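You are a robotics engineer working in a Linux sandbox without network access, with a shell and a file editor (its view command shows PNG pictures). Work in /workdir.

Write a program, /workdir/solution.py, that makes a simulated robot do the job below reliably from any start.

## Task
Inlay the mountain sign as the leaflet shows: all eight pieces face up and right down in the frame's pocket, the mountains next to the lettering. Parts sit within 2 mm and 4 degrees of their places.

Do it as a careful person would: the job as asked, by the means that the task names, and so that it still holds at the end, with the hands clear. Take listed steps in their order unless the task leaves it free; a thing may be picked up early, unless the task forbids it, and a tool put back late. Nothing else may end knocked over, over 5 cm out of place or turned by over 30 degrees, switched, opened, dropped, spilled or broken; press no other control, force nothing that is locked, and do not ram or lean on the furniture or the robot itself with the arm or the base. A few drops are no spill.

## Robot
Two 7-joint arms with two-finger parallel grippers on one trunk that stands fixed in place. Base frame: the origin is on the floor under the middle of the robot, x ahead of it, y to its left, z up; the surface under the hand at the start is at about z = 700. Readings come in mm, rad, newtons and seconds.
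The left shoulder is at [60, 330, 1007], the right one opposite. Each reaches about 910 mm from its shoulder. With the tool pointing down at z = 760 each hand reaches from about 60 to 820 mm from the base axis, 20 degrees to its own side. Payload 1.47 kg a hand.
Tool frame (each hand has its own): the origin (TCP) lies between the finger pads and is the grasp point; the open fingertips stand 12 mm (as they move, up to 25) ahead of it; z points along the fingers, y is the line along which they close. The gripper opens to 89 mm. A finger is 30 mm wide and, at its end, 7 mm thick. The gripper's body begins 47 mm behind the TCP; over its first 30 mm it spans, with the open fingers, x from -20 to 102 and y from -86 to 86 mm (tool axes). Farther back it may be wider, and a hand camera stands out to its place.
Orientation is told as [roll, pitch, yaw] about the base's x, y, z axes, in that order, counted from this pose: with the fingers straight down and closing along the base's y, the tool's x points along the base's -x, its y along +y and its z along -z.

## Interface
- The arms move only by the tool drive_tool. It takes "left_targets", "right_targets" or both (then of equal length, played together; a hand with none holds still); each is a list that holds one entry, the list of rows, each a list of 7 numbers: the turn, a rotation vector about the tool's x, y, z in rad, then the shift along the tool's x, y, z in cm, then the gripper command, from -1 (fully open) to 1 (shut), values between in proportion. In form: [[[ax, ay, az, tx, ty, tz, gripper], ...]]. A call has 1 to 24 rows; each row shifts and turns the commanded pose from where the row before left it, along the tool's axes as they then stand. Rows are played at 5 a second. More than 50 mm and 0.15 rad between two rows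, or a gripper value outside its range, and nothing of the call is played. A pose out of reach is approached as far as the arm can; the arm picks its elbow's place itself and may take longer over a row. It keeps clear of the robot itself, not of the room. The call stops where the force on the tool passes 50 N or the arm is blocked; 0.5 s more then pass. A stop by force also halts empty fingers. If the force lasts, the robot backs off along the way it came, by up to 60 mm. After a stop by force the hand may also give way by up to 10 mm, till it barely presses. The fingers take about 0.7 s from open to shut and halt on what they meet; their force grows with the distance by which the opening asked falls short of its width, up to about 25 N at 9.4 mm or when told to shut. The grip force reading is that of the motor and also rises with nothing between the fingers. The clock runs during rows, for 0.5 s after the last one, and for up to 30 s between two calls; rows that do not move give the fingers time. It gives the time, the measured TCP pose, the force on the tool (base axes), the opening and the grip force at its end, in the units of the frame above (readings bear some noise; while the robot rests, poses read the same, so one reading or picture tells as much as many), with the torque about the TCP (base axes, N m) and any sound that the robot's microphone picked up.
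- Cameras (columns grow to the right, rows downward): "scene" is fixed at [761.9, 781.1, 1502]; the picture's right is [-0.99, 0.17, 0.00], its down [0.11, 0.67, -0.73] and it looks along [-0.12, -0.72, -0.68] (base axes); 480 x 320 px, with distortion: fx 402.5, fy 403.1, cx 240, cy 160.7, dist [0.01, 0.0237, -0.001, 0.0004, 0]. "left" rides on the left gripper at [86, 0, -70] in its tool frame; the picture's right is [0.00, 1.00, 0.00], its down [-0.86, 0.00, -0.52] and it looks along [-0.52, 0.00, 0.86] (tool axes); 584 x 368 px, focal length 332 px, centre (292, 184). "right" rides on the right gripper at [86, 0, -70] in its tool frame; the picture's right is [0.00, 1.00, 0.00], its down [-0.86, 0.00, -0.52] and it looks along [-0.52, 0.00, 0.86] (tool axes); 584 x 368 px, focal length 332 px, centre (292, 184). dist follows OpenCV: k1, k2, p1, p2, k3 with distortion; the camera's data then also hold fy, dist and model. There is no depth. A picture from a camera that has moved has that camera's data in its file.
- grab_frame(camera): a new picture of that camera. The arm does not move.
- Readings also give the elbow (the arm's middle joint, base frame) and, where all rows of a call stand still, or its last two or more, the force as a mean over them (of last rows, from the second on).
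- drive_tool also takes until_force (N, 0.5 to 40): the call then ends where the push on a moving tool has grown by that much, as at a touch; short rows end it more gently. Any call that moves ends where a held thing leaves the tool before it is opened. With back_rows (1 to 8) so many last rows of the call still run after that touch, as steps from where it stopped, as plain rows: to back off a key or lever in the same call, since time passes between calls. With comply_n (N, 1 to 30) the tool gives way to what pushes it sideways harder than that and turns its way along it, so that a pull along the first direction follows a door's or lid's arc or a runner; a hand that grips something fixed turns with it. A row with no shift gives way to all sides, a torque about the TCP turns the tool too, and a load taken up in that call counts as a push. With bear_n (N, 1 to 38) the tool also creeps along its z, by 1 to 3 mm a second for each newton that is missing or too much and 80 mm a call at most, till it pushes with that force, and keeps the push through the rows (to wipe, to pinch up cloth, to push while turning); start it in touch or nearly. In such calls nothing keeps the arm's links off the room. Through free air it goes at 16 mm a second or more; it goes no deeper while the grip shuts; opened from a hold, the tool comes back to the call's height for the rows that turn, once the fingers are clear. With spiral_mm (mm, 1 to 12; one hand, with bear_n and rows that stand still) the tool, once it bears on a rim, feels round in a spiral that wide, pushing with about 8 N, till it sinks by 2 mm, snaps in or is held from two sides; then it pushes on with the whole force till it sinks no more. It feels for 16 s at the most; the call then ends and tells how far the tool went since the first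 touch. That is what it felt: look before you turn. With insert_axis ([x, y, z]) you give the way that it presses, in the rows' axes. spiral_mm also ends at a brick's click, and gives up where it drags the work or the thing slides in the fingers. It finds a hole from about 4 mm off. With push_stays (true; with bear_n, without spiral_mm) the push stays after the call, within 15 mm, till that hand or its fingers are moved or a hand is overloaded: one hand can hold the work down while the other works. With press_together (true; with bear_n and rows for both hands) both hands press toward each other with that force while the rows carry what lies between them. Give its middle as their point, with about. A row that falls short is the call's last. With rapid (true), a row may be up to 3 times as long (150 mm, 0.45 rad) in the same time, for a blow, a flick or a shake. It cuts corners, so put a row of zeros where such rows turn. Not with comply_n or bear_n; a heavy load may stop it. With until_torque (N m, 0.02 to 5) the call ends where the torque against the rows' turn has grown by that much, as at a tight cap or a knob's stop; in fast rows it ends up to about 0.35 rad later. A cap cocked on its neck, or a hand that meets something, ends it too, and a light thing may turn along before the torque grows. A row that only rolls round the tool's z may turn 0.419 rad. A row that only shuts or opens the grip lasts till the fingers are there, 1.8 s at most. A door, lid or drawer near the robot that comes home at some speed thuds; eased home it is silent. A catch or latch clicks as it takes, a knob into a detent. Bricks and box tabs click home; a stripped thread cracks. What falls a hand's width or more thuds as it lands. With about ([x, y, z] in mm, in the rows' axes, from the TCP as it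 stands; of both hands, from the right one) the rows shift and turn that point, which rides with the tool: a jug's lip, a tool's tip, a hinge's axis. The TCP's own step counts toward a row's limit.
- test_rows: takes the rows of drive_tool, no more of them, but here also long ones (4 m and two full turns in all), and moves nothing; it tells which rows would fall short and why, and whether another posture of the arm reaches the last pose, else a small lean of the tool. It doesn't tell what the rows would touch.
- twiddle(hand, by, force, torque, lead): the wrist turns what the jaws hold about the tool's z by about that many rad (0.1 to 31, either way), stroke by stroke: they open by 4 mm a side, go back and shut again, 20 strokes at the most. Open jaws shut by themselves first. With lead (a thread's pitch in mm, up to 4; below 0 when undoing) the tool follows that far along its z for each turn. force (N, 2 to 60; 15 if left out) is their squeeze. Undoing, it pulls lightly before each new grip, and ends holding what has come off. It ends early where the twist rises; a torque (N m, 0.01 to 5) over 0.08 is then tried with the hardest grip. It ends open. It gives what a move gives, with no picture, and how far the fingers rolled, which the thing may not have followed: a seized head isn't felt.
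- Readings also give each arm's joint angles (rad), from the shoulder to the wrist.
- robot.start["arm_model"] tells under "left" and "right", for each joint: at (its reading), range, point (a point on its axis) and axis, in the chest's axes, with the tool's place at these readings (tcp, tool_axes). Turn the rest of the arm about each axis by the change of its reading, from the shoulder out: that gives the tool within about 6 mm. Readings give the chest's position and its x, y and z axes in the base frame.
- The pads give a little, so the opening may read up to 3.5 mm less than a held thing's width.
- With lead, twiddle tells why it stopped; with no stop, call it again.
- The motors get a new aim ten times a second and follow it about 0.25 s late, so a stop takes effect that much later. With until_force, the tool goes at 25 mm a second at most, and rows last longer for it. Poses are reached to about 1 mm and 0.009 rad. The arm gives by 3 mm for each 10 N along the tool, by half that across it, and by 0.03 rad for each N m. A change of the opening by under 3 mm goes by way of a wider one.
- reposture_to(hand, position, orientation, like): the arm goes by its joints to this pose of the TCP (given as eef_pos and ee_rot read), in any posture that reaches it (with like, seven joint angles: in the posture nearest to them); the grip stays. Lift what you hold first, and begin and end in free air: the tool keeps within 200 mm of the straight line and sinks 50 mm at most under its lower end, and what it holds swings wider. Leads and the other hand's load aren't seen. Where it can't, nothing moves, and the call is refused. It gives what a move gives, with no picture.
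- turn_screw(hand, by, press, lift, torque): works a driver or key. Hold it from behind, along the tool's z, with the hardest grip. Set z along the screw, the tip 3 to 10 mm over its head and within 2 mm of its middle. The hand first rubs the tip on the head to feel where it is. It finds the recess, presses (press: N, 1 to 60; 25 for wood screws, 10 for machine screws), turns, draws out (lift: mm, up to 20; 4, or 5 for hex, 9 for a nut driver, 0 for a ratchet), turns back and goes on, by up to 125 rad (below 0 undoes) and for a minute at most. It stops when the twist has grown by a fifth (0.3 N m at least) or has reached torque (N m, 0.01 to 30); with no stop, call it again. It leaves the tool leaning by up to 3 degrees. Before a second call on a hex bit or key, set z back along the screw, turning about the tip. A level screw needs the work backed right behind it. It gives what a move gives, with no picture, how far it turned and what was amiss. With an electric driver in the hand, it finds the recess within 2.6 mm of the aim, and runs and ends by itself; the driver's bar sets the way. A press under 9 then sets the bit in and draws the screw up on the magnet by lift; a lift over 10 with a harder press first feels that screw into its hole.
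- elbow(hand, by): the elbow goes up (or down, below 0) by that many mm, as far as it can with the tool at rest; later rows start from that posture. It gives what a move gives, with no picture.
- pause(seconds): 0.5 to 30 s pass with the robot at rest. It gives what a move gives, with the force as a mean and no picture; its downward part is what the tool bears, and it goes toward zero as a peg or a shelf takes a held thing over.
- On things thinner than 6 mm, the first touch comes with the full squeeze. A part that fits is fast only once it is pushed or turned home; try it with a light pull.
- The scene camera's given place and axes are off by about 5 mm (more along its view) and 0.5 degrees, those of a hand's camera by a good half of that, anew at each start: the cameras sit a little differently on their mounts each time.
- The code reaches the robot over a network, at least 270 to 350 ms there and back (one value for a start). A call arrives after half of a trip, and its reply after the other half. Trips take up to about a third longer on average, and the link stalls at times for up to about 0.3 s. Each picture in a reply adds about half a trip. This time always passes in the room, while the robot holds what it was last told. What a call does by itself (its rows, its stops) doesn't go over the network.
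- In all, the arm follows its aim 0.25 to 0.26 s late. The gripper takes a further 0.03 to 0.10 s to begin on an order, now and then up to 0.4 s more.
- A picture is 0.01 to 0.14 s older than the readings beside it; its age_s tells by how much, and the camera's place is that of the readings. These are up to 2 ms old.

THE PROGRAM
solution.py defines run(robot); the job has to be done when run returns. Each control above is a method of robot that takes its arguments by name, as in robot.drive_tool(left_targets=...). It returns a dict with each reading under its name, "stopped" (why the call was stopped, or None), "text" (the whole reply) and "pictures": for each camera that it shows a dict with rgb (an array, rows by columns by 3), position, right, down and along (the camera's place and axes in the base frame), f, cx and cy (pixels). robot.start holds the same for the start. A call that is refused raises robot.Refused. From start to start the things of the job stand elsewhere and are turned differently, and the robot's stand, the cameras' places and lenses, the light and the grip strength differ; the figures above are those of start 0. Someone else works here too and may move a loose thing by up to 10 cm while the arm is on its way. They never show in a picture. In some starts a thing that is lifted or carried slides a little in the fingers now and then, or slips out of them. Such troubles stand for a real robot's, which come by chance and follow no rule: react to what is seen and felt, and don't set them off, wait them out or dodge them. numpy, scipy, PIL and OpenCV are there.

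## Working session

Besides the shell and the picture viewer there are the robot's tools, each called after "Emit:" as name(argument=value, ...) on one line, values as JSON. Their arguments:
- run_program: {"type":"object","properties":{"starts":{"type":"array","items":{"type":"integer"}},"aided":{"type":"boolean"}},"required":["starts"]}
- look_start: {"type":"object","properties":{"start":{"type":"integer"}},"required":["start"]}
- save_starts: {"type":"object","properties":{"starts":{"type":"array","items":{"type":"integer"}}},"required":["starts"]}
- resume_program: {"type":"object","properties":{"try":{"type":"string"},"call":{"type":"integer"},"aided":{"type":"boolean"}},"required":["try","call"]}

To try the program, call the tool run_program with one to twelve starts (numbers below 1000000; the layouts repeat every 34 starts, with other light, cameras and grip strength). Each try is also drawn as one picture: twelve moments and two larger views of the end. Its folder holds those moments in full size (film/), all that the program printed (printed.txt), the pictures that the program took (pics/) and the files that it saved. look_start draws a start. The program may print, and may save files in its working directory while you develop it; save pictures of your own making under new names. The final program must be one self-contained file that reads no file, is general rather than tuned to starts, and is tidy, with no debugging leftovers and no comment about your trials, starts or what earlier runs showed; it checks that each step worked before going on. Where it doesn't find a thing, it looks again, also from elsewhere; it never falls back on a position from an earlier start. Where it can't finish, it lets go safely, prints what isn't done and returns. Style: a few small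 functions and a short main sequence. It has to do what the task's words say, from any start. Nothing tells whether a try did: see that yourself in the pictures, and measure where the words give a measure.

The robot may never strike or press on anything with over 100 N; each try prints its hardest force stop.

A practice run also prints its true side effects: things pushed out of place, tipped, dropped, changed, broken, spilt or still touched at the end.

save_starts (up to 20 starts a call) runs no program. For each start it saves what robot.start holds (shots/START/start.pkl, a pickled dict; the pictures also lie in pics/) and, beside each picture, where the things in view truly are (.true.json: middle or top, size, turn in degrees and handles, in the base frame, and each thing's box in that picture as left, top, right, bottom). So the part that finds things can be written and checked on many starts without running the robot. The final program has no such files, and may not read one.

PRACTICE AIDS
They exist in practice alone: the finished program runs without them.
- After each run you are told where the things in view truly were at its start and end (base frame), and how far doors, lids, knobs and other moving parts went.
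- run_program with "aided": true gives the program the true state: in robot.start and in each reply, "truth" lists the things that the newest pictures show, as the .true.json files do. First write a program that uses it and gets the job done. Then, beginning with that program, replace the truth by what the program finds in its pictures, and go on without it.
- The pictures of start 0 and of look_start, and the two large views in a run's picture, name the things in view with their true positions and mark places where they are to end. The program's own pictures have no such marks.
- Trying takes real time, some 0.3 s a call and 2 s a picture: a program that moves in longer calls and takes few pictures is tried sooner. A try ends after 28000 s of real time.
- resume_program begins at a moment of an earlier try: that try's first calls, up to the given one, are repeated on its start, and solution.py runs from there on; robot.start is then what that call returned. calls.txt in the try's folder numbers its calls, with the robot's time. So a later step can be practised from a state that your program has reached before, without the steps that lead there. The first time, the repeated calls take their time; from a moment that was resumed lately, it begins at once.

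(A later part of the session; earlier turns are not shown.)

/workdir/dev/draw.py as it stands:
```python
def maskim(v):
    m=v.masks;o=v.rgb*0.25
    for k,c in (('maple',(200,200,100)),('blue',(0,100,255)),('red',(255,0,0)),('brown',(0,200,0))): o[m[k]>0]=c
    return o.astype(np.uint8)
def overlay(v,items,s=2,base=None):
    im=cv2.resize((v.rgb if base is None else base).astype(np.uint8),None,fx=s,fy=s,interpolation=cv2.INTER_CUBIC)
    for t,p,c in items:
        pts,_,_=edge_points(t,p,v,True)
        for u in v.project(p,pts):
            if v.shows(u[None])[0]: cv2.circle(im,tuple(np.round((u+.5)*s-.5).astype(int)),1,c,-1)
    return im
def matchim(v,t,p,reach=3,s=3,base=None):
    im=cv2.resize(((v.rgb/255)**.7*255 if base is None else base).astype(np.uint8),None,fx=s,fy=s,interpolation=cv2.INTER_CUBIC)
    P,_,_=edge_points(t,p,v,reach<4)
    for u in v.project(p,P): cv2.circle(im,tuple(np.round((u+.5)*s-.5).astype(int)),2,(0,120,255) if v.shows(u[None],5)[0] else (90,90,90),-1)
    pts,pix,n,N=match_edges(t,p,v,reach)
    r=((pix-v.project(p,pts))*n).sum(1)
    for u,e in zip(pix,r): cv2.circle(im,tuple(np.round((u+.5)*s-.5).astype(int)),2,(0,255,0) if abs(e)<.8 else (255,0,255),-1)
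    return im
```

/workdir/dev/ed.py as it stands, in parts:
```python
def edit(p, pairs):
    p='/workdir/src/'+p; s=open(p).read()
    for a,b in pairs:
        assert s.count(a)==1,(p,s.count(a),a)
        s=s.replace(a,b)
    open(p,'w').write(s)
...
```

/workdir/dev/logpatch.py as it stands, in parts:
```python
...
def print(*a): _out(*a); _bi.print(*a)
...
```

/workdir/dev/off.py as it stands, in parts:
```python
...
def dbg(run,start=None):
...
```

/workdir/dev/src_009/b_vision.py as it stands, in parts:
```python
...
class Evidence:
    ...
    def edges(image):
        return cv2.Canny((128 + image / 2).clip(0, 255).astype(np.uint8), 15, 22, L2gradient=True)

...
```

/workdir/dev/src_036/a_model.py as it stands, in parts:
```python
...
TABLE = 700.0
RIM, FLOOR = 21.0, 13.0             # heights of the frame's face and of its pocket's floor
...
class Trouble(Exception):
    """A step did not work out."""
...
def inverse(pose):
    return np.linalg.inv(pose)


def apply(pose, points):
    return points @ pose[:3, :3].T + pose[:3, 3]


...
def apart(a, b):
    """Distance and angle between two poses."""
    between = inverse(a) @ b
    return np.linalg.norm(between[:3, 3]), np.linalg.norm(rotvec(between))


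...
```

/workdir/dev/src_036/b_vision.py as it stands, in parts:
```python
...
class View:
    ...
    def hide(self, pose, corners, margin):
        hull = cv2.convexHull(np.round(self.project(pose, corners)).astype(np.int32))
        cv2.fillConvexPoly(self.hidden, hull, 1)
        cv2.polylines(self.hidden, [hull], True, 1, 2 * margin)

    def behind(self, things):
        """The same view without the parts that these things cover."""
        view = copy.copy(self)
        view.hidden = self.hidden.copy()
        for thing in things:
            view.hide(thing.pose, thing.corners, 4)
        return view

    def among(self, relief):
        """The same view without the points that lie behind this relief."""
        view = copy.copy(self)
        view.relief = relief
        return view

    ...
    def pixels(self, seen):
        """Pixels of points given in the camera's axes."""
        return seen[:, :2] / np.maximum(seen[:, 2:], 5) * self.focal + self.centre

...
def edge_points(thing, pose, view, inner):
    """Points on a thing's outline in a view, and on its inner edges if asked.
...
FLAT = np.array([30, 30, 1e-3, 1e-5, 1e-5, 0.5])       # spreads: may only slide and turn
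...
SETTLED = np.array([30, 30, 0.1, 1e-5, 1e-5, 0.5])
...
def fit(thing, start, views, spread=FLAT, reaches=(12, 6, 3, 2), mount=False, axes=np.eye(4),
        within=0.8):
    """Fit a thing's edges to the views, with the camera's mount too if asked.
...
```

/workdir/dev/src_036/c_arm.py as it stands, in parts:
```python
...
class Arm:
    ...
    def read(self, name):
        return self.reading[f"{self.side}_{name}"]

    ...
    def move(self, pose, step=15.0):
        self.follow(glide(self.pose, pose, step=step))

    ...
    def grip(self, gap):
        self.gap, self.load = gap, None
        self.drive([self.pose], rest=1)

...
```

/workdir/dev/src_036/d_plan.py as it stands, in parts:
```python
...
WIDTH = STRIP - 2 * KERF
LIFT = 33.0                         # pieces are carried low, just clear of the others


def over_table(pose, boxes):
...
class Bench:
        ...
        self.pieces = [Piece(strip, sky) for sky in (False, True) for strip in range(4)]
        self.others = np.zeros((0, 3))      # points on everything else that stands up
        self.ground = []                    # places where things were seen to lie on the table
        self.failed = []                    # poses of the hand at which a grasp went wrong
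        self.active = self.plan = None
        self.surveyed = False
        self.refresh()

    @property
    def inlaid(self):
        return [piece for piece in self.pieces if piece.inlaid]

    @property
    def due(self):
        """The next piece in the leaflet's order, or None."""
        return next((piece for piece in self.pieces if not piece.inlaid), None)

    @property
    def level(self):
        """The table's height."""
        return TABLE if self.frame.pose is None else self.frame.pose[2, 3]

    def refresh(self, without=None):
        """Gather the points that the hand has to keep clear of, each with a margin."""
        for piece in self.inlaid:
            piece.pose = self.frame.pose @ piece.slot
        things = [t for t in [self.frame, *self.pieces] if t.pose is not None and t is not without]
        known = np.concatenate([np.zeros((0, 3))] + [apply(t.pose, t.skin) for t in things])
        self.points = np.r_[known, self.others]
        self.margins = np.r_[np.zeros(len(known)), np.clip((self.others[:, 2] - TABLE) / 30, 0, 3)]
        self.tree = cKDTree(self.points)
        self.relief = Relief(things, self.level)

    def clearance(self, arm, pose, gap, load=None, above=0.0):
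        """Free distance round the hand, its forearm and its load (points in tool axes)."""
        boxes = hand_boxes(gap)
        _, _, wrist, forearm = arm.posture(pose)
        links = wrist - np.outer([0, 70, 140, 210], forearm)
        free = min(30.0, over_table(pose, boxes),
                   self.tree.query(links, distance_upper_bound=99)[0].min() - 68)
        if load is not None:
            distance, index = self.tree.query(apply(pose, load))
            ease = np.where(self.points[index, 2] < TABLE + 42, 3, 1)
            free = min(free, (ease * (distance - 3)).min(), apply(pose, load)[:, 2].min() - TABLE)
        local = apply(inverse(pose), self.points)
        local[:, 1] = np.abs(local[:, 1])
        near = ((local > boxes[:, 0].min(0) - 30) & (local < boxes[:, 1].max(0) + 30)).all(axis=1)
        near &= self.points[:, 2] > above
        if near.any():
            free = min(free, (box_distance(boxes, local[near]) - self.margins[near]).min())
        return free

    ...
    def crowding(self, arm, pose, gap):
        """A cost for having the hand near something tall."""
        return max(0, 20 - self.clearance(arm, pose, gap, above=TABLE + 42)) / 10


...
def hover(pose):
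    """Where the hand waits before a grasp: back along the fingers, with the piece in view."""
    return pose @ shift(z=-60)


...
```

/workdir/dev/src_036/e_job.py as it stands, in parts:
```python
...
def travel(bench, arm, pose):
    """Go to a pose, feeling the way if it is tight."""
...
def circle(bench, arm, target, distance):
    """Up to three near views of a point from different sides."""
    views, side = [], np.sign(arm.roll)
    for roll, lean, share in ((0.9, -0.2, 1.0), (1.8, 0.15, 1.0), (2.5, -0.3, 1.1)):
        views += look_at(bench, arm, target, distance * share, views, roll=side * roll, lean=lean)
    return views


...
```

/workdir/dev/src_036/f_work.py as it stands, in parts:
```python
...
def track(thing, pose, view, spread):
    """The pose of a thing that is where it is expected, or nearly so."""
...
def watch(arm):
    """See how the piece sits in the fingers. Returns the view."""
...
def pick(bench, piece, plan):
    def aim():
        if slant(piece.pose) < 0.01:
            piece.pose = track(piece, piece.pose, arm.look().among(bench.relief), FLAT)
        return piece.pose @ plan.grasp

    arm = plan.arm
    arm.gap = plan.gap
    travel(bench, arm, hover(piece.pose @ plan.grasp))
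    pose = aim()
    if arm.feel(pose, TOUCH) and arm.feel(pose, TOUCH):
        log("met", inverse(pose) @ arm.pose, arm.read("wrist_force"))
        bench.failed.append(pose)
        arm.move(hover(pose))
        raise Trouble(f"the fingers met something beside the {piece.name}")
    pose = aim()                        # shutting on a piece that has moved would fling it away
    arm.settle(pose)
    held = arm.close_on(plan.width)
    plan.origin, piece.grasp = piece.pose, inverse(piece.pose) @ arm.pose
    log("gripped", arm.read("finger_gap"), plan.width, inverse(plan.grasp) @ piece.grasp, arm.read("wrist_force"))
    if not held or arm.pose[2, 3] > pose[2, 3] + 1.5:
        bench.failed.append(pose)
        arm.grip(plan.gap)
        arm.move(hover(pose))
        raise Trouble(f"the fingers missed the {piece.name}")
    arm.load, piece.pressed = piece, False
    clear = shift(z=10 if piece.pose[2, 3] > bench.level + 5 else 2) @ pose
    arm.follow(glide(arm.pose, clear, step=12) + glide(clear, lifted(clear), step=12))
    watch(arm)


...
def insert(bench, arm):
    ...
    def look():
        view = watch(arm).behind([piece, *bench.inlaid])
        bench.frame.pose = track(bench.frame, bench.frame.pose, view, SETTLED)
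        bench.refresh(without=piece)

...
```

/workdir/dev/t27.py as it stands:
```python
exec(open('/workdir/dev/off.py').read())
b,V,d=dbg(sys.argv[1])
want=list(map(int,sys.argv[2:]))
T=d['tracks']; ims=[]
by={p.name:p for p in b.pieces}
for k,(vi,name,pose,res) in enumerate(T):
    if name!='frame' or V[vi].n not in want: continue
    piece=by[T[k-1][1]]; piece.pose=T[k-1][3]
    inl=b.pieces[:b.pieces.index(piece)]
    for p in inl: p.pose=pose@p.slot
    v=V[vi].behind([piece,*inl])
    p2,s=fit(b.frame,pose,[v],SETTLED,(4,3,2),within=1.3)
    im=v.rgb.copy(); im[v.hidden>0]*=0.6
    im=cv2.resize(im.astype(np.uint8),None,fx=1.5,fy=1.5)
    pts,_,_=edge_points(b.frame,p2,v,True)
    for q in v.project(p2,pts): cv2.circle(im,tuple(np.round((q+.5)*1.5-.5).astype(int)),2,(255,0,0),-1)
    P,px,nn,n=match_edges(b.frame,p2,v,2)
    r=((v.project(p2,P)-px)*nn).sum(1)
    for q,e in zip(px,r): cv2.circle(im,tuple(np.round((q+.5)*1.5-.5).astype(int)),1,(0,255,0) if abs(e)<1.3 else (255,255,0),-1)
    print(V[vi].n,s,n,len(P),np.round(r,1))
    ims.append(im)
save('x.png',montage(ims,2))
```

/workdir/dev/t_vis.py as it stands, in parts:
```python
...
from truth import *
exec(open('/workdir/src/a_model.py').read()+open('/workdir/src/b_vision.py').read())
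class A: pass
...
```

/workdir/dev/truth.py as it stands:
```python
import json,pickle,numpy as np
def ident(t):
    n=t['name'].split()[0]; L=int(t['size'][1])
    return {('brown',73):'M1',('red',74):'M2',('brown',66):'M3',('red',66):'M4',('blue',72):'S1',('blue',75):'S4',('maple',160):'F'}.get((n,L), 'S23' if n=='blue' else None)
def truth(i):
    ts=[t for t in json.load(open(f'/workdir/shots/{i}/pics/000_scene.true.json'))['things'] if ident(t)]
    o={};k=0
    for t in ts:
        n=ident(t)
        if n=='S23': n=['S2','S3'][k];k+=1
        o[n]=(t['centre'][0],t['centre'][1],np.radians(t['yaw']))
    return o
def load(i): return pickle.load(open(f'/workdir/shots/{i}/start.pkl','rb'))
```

View /workdir/dev/x.png

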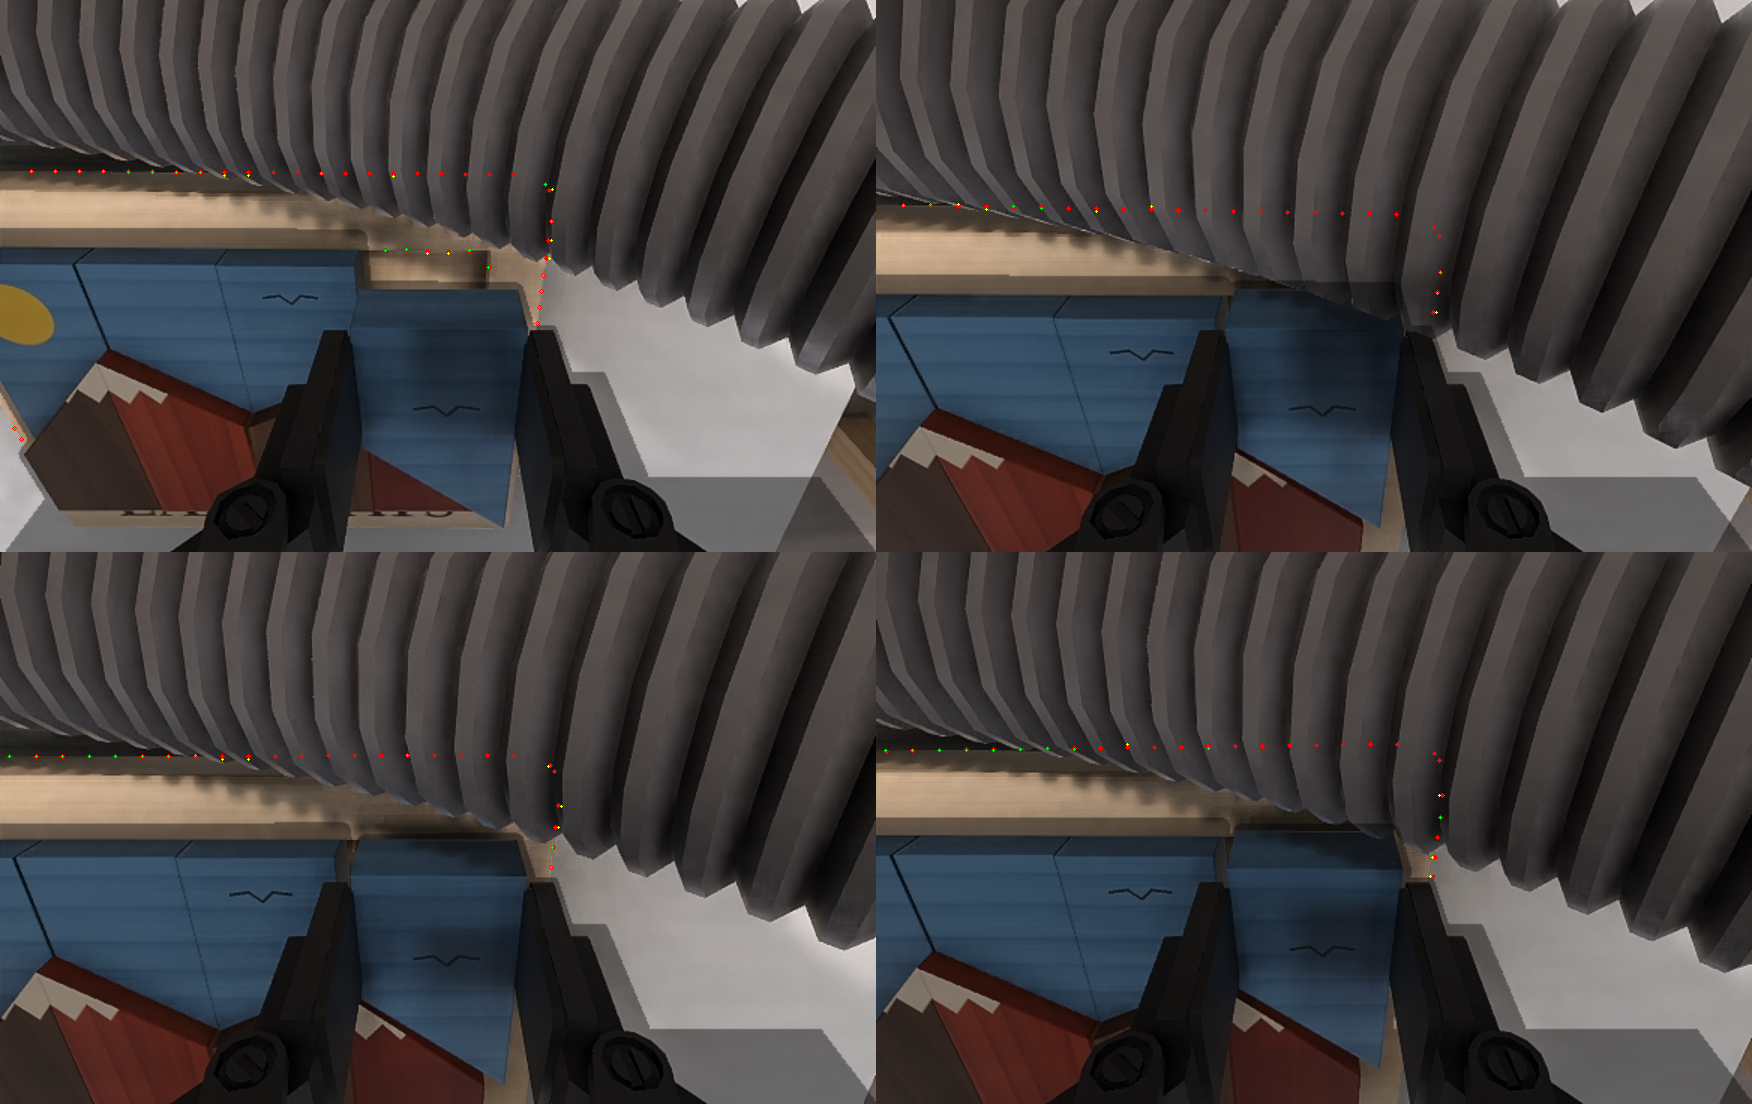

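```bash
cd /workdir && python3 - <<'E'
exec(open('dev/ed.py').read())
edit('b_vision.py',[('''    def behind(self, things):
        """The same view without the parts that these things cover."""
        view = copy.copy(self)
        view.hidden = self.hidden.copy()
        for thing in things:
            view.hide(thing.pose, thing.corners, 4)
        return view
''','''    def behind(self, things, points=np.zeros((0, 3))):
        """The same view without the parts that these things, and those at these points, cover."""
        view = copy.copy(self)
        view.hidden = self.hidden.copy()
        for thing in things:
            view.hide(thing.pose, thing.corners, 4)
        seen = apply(inverse(self.camera), points)
        seen = seen[(seen[:, 2] > 15) & (np.linalg.norm(seen, axis=1) < 250)]
        for (column, row), depth in zip(self.pixels(seen).astype(int).tolist(), seen[:, 2]):
            cv2.circle(view.hidden, (column, row), int(6 * self.focal / depth), 1, -1)
        return view
''')])
s=open('dev/t27.py').read().replace("V[vi].behind([piece,*inl])","V[vi].behind([piece,*inl],b.others[b.others[:,2]>b.level+2*RIM])").replace("im[v.hidden>0]*=0.6","im[v.hidden>0]*=[0.6,1.0,0.6]").replace("fx=1.5,fy=1.5","fx=1,fy=1").replace("*1.5-.5","-.5")
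open('dev/t27.py','w').write(s)
E
python3 dev/t27.py 037_start78 364 370 403 504
```

```text
364 0.6666666666666666 7 7 [ 0.1  0.1 -0.   0.   0.   0.   0. ]
370 0.0 0 0 []
403 0.3333333333333333 4 4 [-0.  0. -0.  0.]
504 0.0 0 0 []
```

View /workdir/dev/x.png

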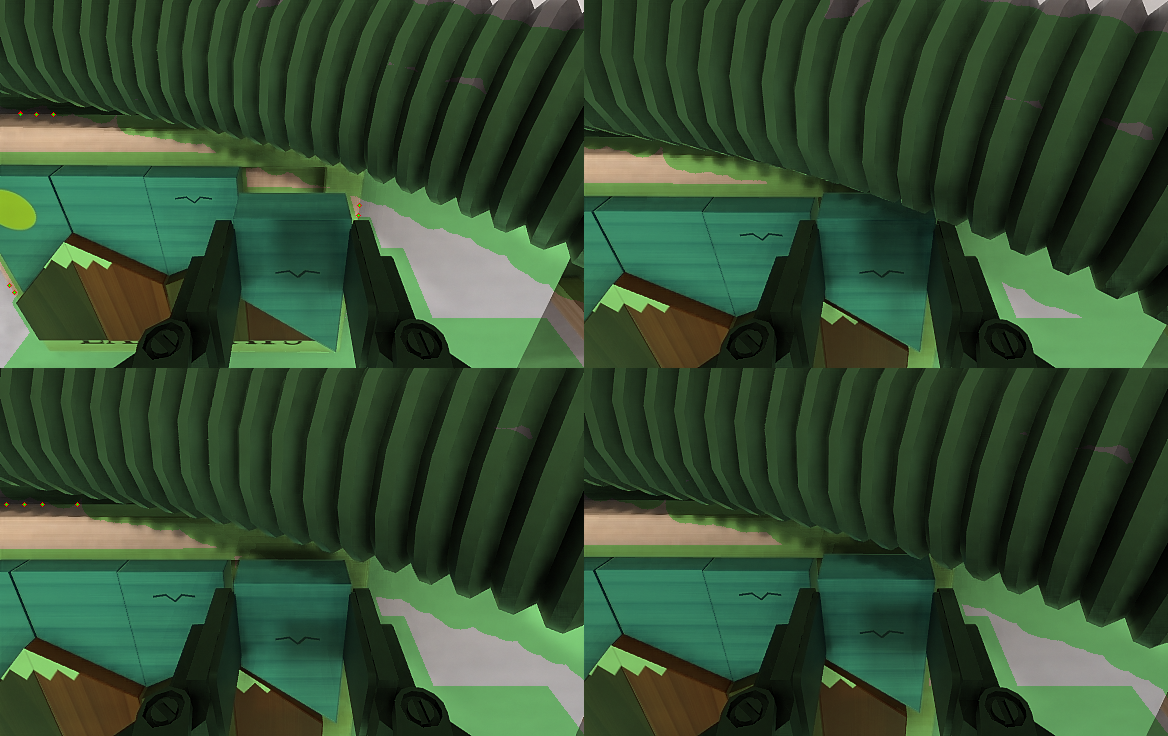

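```bash
cd /workdir && cat > dev/t28.py <<'E'
exec(open('/workdir/dev/off.py').read())
import os
for run in sys.argv[1:]:
    b,V,d=dbg(run)
    T=d['tracks']; by={p.name:p for p in b.pieces}; tall=b.others[b.others[:,2]>b.level+2*RIM]
    out=[];mn=999;ms=1
    for k,(vi,name,pose,res) in enumerate(T):
        if name=='frame':
            piece=by[T[k-1][1]]; piece.pose=T[k-1][3]
            inl=b.pieces[:b.pieces.index(piece)]
            for p in inl: p.pose=pose@p.slot
            things=[piece,*inl]; th=b.frame
        elif V[vi].hidden is not None and k+1<len(T) and d['views'][vi]['gap']>44 and abs(pose[2,2]-1)<1e-6:
            things=[]; th=by[name]
        else: continue
        v0=V[vi].behind(things); v1=V[vi].behind(things,tall)
        n0,n1=(len(edge_points(th,pose,v,True)[0]) for v in (v0,v1))
        if th is b.frame: mn=min(mn,n1)
        if n0!=n1:
            (p0,s0),(p1,s1)=(fit(th,pose,[v],SETTLED if th is b.frame else FLAT,(4,3,2),within=1.3) for v in (v0,v1))
            out.append(f"{V[vi].n}{name[0]}:{n0}>{n1} {s0:.2f}>{s1:.2f} d{apart(pose,p0)[0]:.1f}>{apart(pose,p1)[0]:.1f}")
    print(run,'min n',mn,' | '.join(out))
E
python3 dev/t28.py $(ls runs | grep "^03[127]_") 2>&1 | cut -c1-1500
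```

```text
031_start52 min n 14 282f:72>69 1.00>1.00 d0.2>0.2 | 288f:68>65 1.00>1.00 d0.3>0.4
031_start54 min n 23 
031_start55 min n 26 
031_start57 min n 19 298f:80>77 0.97>0.97 d0.6>0.6 | 304f:62>58 0.92>0.88 d0.1>0.1 | 324f:37>31 0.95>1.00 d0.1>0.2 | 328f:25>19 0.88>1.00 d0.5>0.4
032_start69 min n 20 252f:66>65 0.62>0.63 d1.1>1.1 | 257f:41>37 0.71>0.78 d0.7>0.6 | 342f:75>70 0.87>0.88 d1.4>1.3 | 348f:64>57 0.86>0.88 d0.3>0.2
032_start70 min n 21 
032_start71 min n 23 323f:92>85 0.97>0.98 d1.2>1.2 | 327f:81>71 0.81>0.87 d0.7>0.7 | 373f:81>72 0.94>0.93 d0.6>0.7 | 377f:63>52 0.94>1.00 d0.4>0.4
032_start72 min n 23 315f:96>92 0.81>0.82 d0.5>0.5 | 319f:82>65 0.84>0.98 d0.3>0.3
Traceback (most recent call last):
  File "/workdir/dev/t28.py", line 7, in <module>
    for k,(vi,name,pose,res) in enumerate(T):
                                ~~~~~~~~~^^^
TypeError: 'NoneType' object is not iterable
```

```bash
cd /workdir && python3 dev/t28.py 032_start74 032_start75 032_start76 $(ls runs | grep "^037_") 2>&1 | cut -c1-1100
```

```text
032_start74 min n 24 
032_start75 min n 21 
032_start76 min n 24 
037_start73 min n 24 309f:73>66 0.97>0.97 d0.3>0.3 | 405f:87>82 0.83>0.84 d1.5>1.5 | 409f:69>68 0.86>0.85 d0.5>0.5
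037_start77 min n 25 
037_start78 min n 0 272f:66>51 0.88>0.96 d1.2>1.2 | 277f:42>26 0.80>1.00 d0.4>0.4 | 299f:93>63 0.86>1.00 d0.3>0.3 | 303f:78>40 0.70>0.97 d0.5>0.3 | 327f:77>53 0.81>1.00 d0.6>0.7 | 331f:64>35 0.77>0.94 d0.4>0.3 | 336f:84>65 0.85>0.95 d0.5>0.4 | 339f:61>33 0.76>0.97 d0.3>0.3 | 364f:39>6 0.61>0.67 d1.5>1.4 | 370f:25>0 0.38>0.00 d1.9>0.0 | 400f:38>19 0.74>1.00 d0.4>0.4 | 403f:26>4 0.42>0.33 d0.1>0.1 | 433f:37>14 0.66>0.93 d0.4>0.4 | 436f:25>0 0.50>0.00 d0.7>0.0 | 468f:38>12 0.59>1.00 d0.7>0.7 | 471f:25>1 0.44>0.08 d0.5>0.0 | 501f:38>16 0.66>0.93 d0.4>0.5 | 504f:25>0 0.48>0.00 d2.1>0.0 | 557f:34>15 0.76>1.00 d0.1>0.1 | 562f:26>3 0.46>0.25 d0.7>0.4 | 593f:37>18 0.78>0.94 d0.7>0.5 | 599f:26>6 0.58>0.42 d0.6>0.3 | 629f:35>16 0.69>1.00 d0.3>0.3 | 635f:26>5 0.46>0.50 d0.4>0.2
037_start79 min n 24 
037_start80 min n 23 
037_start81 min n 23 
037_start82 min n 22 
037_start83 min n 21 
037_start84 min n 24 236f:69>65 0.97>0.94 d0.6>0.5 | 240f:44>42 0.91>0.90 d0.3>0.3
037_start85 min n 21 
037_start86 min n 18 355f:79>73 0.91>0.96 d0.5>0.4 | 359f:62>57 0.93>0.96 d0.2>0.2 | 381f:35>28 0.91>1.00 d0.6>0.7 | 387f:26>18 0.73>0.83 d0.1>0.2
037_start87 min n 25 
```

```bash
cd /workdir && grep -h UNTWIST runs/037_*/log.txt | wc -l; grep UNTWIST runs/037_*/log.txt | cut -c10-140 | head -30; grep -n -B6 -A3 "does not feel" runs/037_start73/log.txt | cut -c1-170; grep -n "\] frame" runs/037_start73/log.txt | cut -c1-170
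```

```text
7
start73/log.txt:[45 60s] UNTWIST right [2.19 -0.16 -2.45 1.78 0.42 1.77 0.77] 0.05
start77/log.txt:[2 0s] UNTWIST left [-1.60 0.85 2.09 2.01 -0.72 1.63 -2.51] 5.65
start78/log.txt:[52 68s] UNTWIST left [-0.95 0.00 1.31 1.97 -0.70 1.50 -1.04] 0.02
start81/log.txt:[6 10s] UNTWIST right [-1.57 0.14 1.69 2.13 -0.17 1.03 -2.94] 0.13
start83/log.txt:[5 9s] UNTWIST right [1.99 -0.23 -1.67 1.99 -0.25 1.14 -2.71] 0.19
start84/log.txt:[5 9s] UNTWIST right [1.49 -0.21 -1.31 1.92 -0.22 1.29 -2.89] 0.17
start87/log.txt:[5 9s] UNTWIST right [2.01 -0.22 -1.64 2.00 -0.24 1.14 -2.67] 0.18
10-[67 89s]   at right <614.2 -304.0 1029.3 az 90.0 z -0.00,-0.30> stretch 554 roll 1.79/1.87 q [-0.1  0.3  0.4  1.5 -0.4  1.4  1.9]
11-[74 96s] frame [0.27 0.00 0.00 0.90 0.00 0.00 0.00 0.78 0.00 0.00 0.00 0.00 0.00 0.00 0.00 0.00] <615.1 -10.3 700.1 yaw -144.9 tilt 0.0,0.0>
12-[76 124s]   at right <625.9 -11.1 862.8 az 165.1 z 0.19,-0.05> stretch 547 roll 0.92/1.15 q [ 0.1  0.7  0.5  1.5 -0.6  1.   1.2]
13-[80 131s]   at right <614.7 -68.6 849.2 az 90.1 z 0.00,0.14> stretch 529 roll 1.87/1.97 q [0.2 0.6 0.2 1.6 0.  0.9 2. ]
14-[84 134s] mount 0.93 <614.3 -7.6 699.8 yaw -145.0 tilt 0.0,0.0>
15-[86 142s] touched -9.87 [-0.30 0.60 0.10] None
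16:Looking again: the frame does not feel as high as it looks.
17-[90 148s] frame [0.15] <580.3 75.5 699.2 yaw 29.9 tilt 0.0,-0.0>
18-[91 154s]   at right <576.9 45.0 1029.2 az 95.1 z 0.00,0.00> stretch 622 roll 2.11/2.17 q [ 0.5  0.6  0.2  1.  -0.1  1.5  2.2]
19-[92 158s]   at right <308.2 -344.5 1041.5 az 49.9 z -0.00,-0.01> stretch 330 roll 2.22/2.28 q [ 0.  -0.8 -0.1  2.5 -0.1  1.5  2.3]
1:[2 0s] frame [0.82 0.00 0.00 0.87 0.00 0.00] <614.1 -3.6 699.5 yaw -144.8 tilt 0.0,0.0>
11:[74 96s] frame [0.27 0.00 0.00 0.90 0.00 0.00 0.00 0.78 0.00 0.00 0.00 0.00 0.00 0.00 0.00 0.00] <615.1 -10.3 700.1 yaw -144.9 tilt 0.0,0.0>
17:[90 148s] frame [0.15] <580.3 75.5 699.2 yaw 29.9 tilt 0.0,-0.0>
21:[96 163s] frame [0.92 0.00 0.00] <667.3 -16.3 698.6 yaw -145.3 tilt -0.0,0.0>
29:[161 244s] frame [0.00 0.00 0.00 0.00 0.77 0.00 0.00 0.00 0.00 0.00 0.59 0.00 0.00 0.00 0.00 0.90 0.00 0.00 0.40 0.00 0.00 0.00 0.00 0.20 0.00] <668.3 -16.3 699.6 yaw 
45:[177 325s] frame [0.93 0.00 0.00] <668.3 -16.5 699.4 yaw -145.7 tilt -0.0,0.0>
63:[199 379s] frame [0.98 0.00 0.00] <668.4 -16.6 699.4 yaw -145.7 tilt -0.0,0.0>
249:[493 939s] frame [0.78 0.78 0.00] <666.2 -15.6 699.3 yaw -145.0 tilt -0.0,0.0>
```

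```bash
cd /workdir && python3 - <<'E'
exec(open('dev/ed.py').read())
edit('d_plan.py',[
("LIFT = 33.0                         # pieces are carried low, just clear of the others\n",
 "LIFT = 33.0                         # pieces are carried low, just clear of the others\nTALL = TABLE + 42                   # higher than any part of the sign\n"),
("self.points[index, 2] < TABLE + 42","self.points[index, 2] < TALL"),
("above=TABLE + 42","above=TALL"),
('''    def refresh(self, without=None):''','''    @property
    def tall(self):
        """Points on things that may get between a camera and the work."""
        return self.others[self.others[:, 2] > TALL]

    def refresh(self, without=None):'''),
])
edit('f_work.py',[
('''            piece.pose = track(piece, piece.pose, arm.look().among(bench.relief), FLAT)
''','''            view = arm.look().behind([], bench.tall).among(bench.relief)
            piece.pose = track(piece, piece.pose, view, FLAT)
'''),
('''    arm.gap = plan.gap
    travel(bench, arm, hover(piece.pose @ plan.grasp))
''','''    arm.gap = plan.gap
    bench.failed.append(piece.pose @ plan.grasp)        # until the piece is held
    travel(bench, arm, hover(piece.pose @ plan.grasp))
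'''),
('''        bench.failed.append(pose)
        arm.move(hover(pose))
        raise Trouble(f"the fingers met''','''        arm.move(hover(pose))
        raise Trouble(f"the fingers met'''),
('''        bench.failed.append(pose)
        arm.grip(plan.gap)
''','''        arm.grip(plan.gap)
'''),
('''    arm.load, piece.pressed = piece, False
''','''    bench.failed.pop()
    arm.load, piece.pressed = piece, False
'''),
('''        view = watch(arm).behind([piece, *bench.inlaid])
        bench.frame.pose = track(bench.frame, bench.frame.pose, view, SETTLED)
''','''        """Check the grip, and the frame's place unless something hides its edges."""
        view = watch(arm).behind([piece, *bench.inlaid], bench.tall)
        if len(edge_points(bench.frame, bench.frame.pose, view, True)[0]) >= 12:
            bench.frame.pose = track(bench.frame, bench.frame.pose, view, SETTLED)
'''),
])
E
./build.sh; sed -n '/^def pick/,/^def lay/p' src/f_work.py
```

```text
def pick(bench, piece, plan):
    def aim():
        if slant(piece.pose) < 0.01:
            view = arm.look().behind([], bench.tall).among(bench.relief)
            piece.pose = track(piece, piece.pose, view, FLAT)
        return piece.pose @ plan.grasp

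    arm = plan.arm
    arm.gap = plan.gap
    bench.failed.append(piece.pose @ plan.grasp)        # until the piece is held
    travel(bench, arm, hover(piece.pose @ plan.grasp))
    pose = aim()
    if arm.feel(pose, TOUCH) and arm.feel(pose, TOUCH):
        log("met", inverse(pose) @ arm.pose, arm.read("wrist_force"))
        arm.move(hover(pose))
        raise Trouble(f"the fingers met something beside the {piece.name}")
    pose = aim()                        # shutting on a piece that has moved would fling it away
    arm.settle(pose)
    held = arm.close_on(plan.width)
    plan.origin, piece.grasp = piece.pose, inverse(piece.pose) @ arm.pose
    log("gripped", arm.read("finger_gap"), plan.width, inverse(plan.grasp) @ piece.grasp, arm.read("wrist_force"))
    if not held or arm.pose[2, 3] > pose[2, 3] + 1.5:
        arm.grip(plan.gap)
        arm.move(hover(pose))
        raise Trouble(f"the fingers missed the {piece.name}")
    bench.failed.pop()
    arm.load, piece.pressed = piece, False
    clear = shift(z=10 if piece.pose[2, 3] > bench.level + 5 else 2) @ pose
    arm.follow(glide(arm.pose, clear, step=12) + glide(clear, lifted(clear), step=12))
    watch(arm)


def lay(bench, plan, place):
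```

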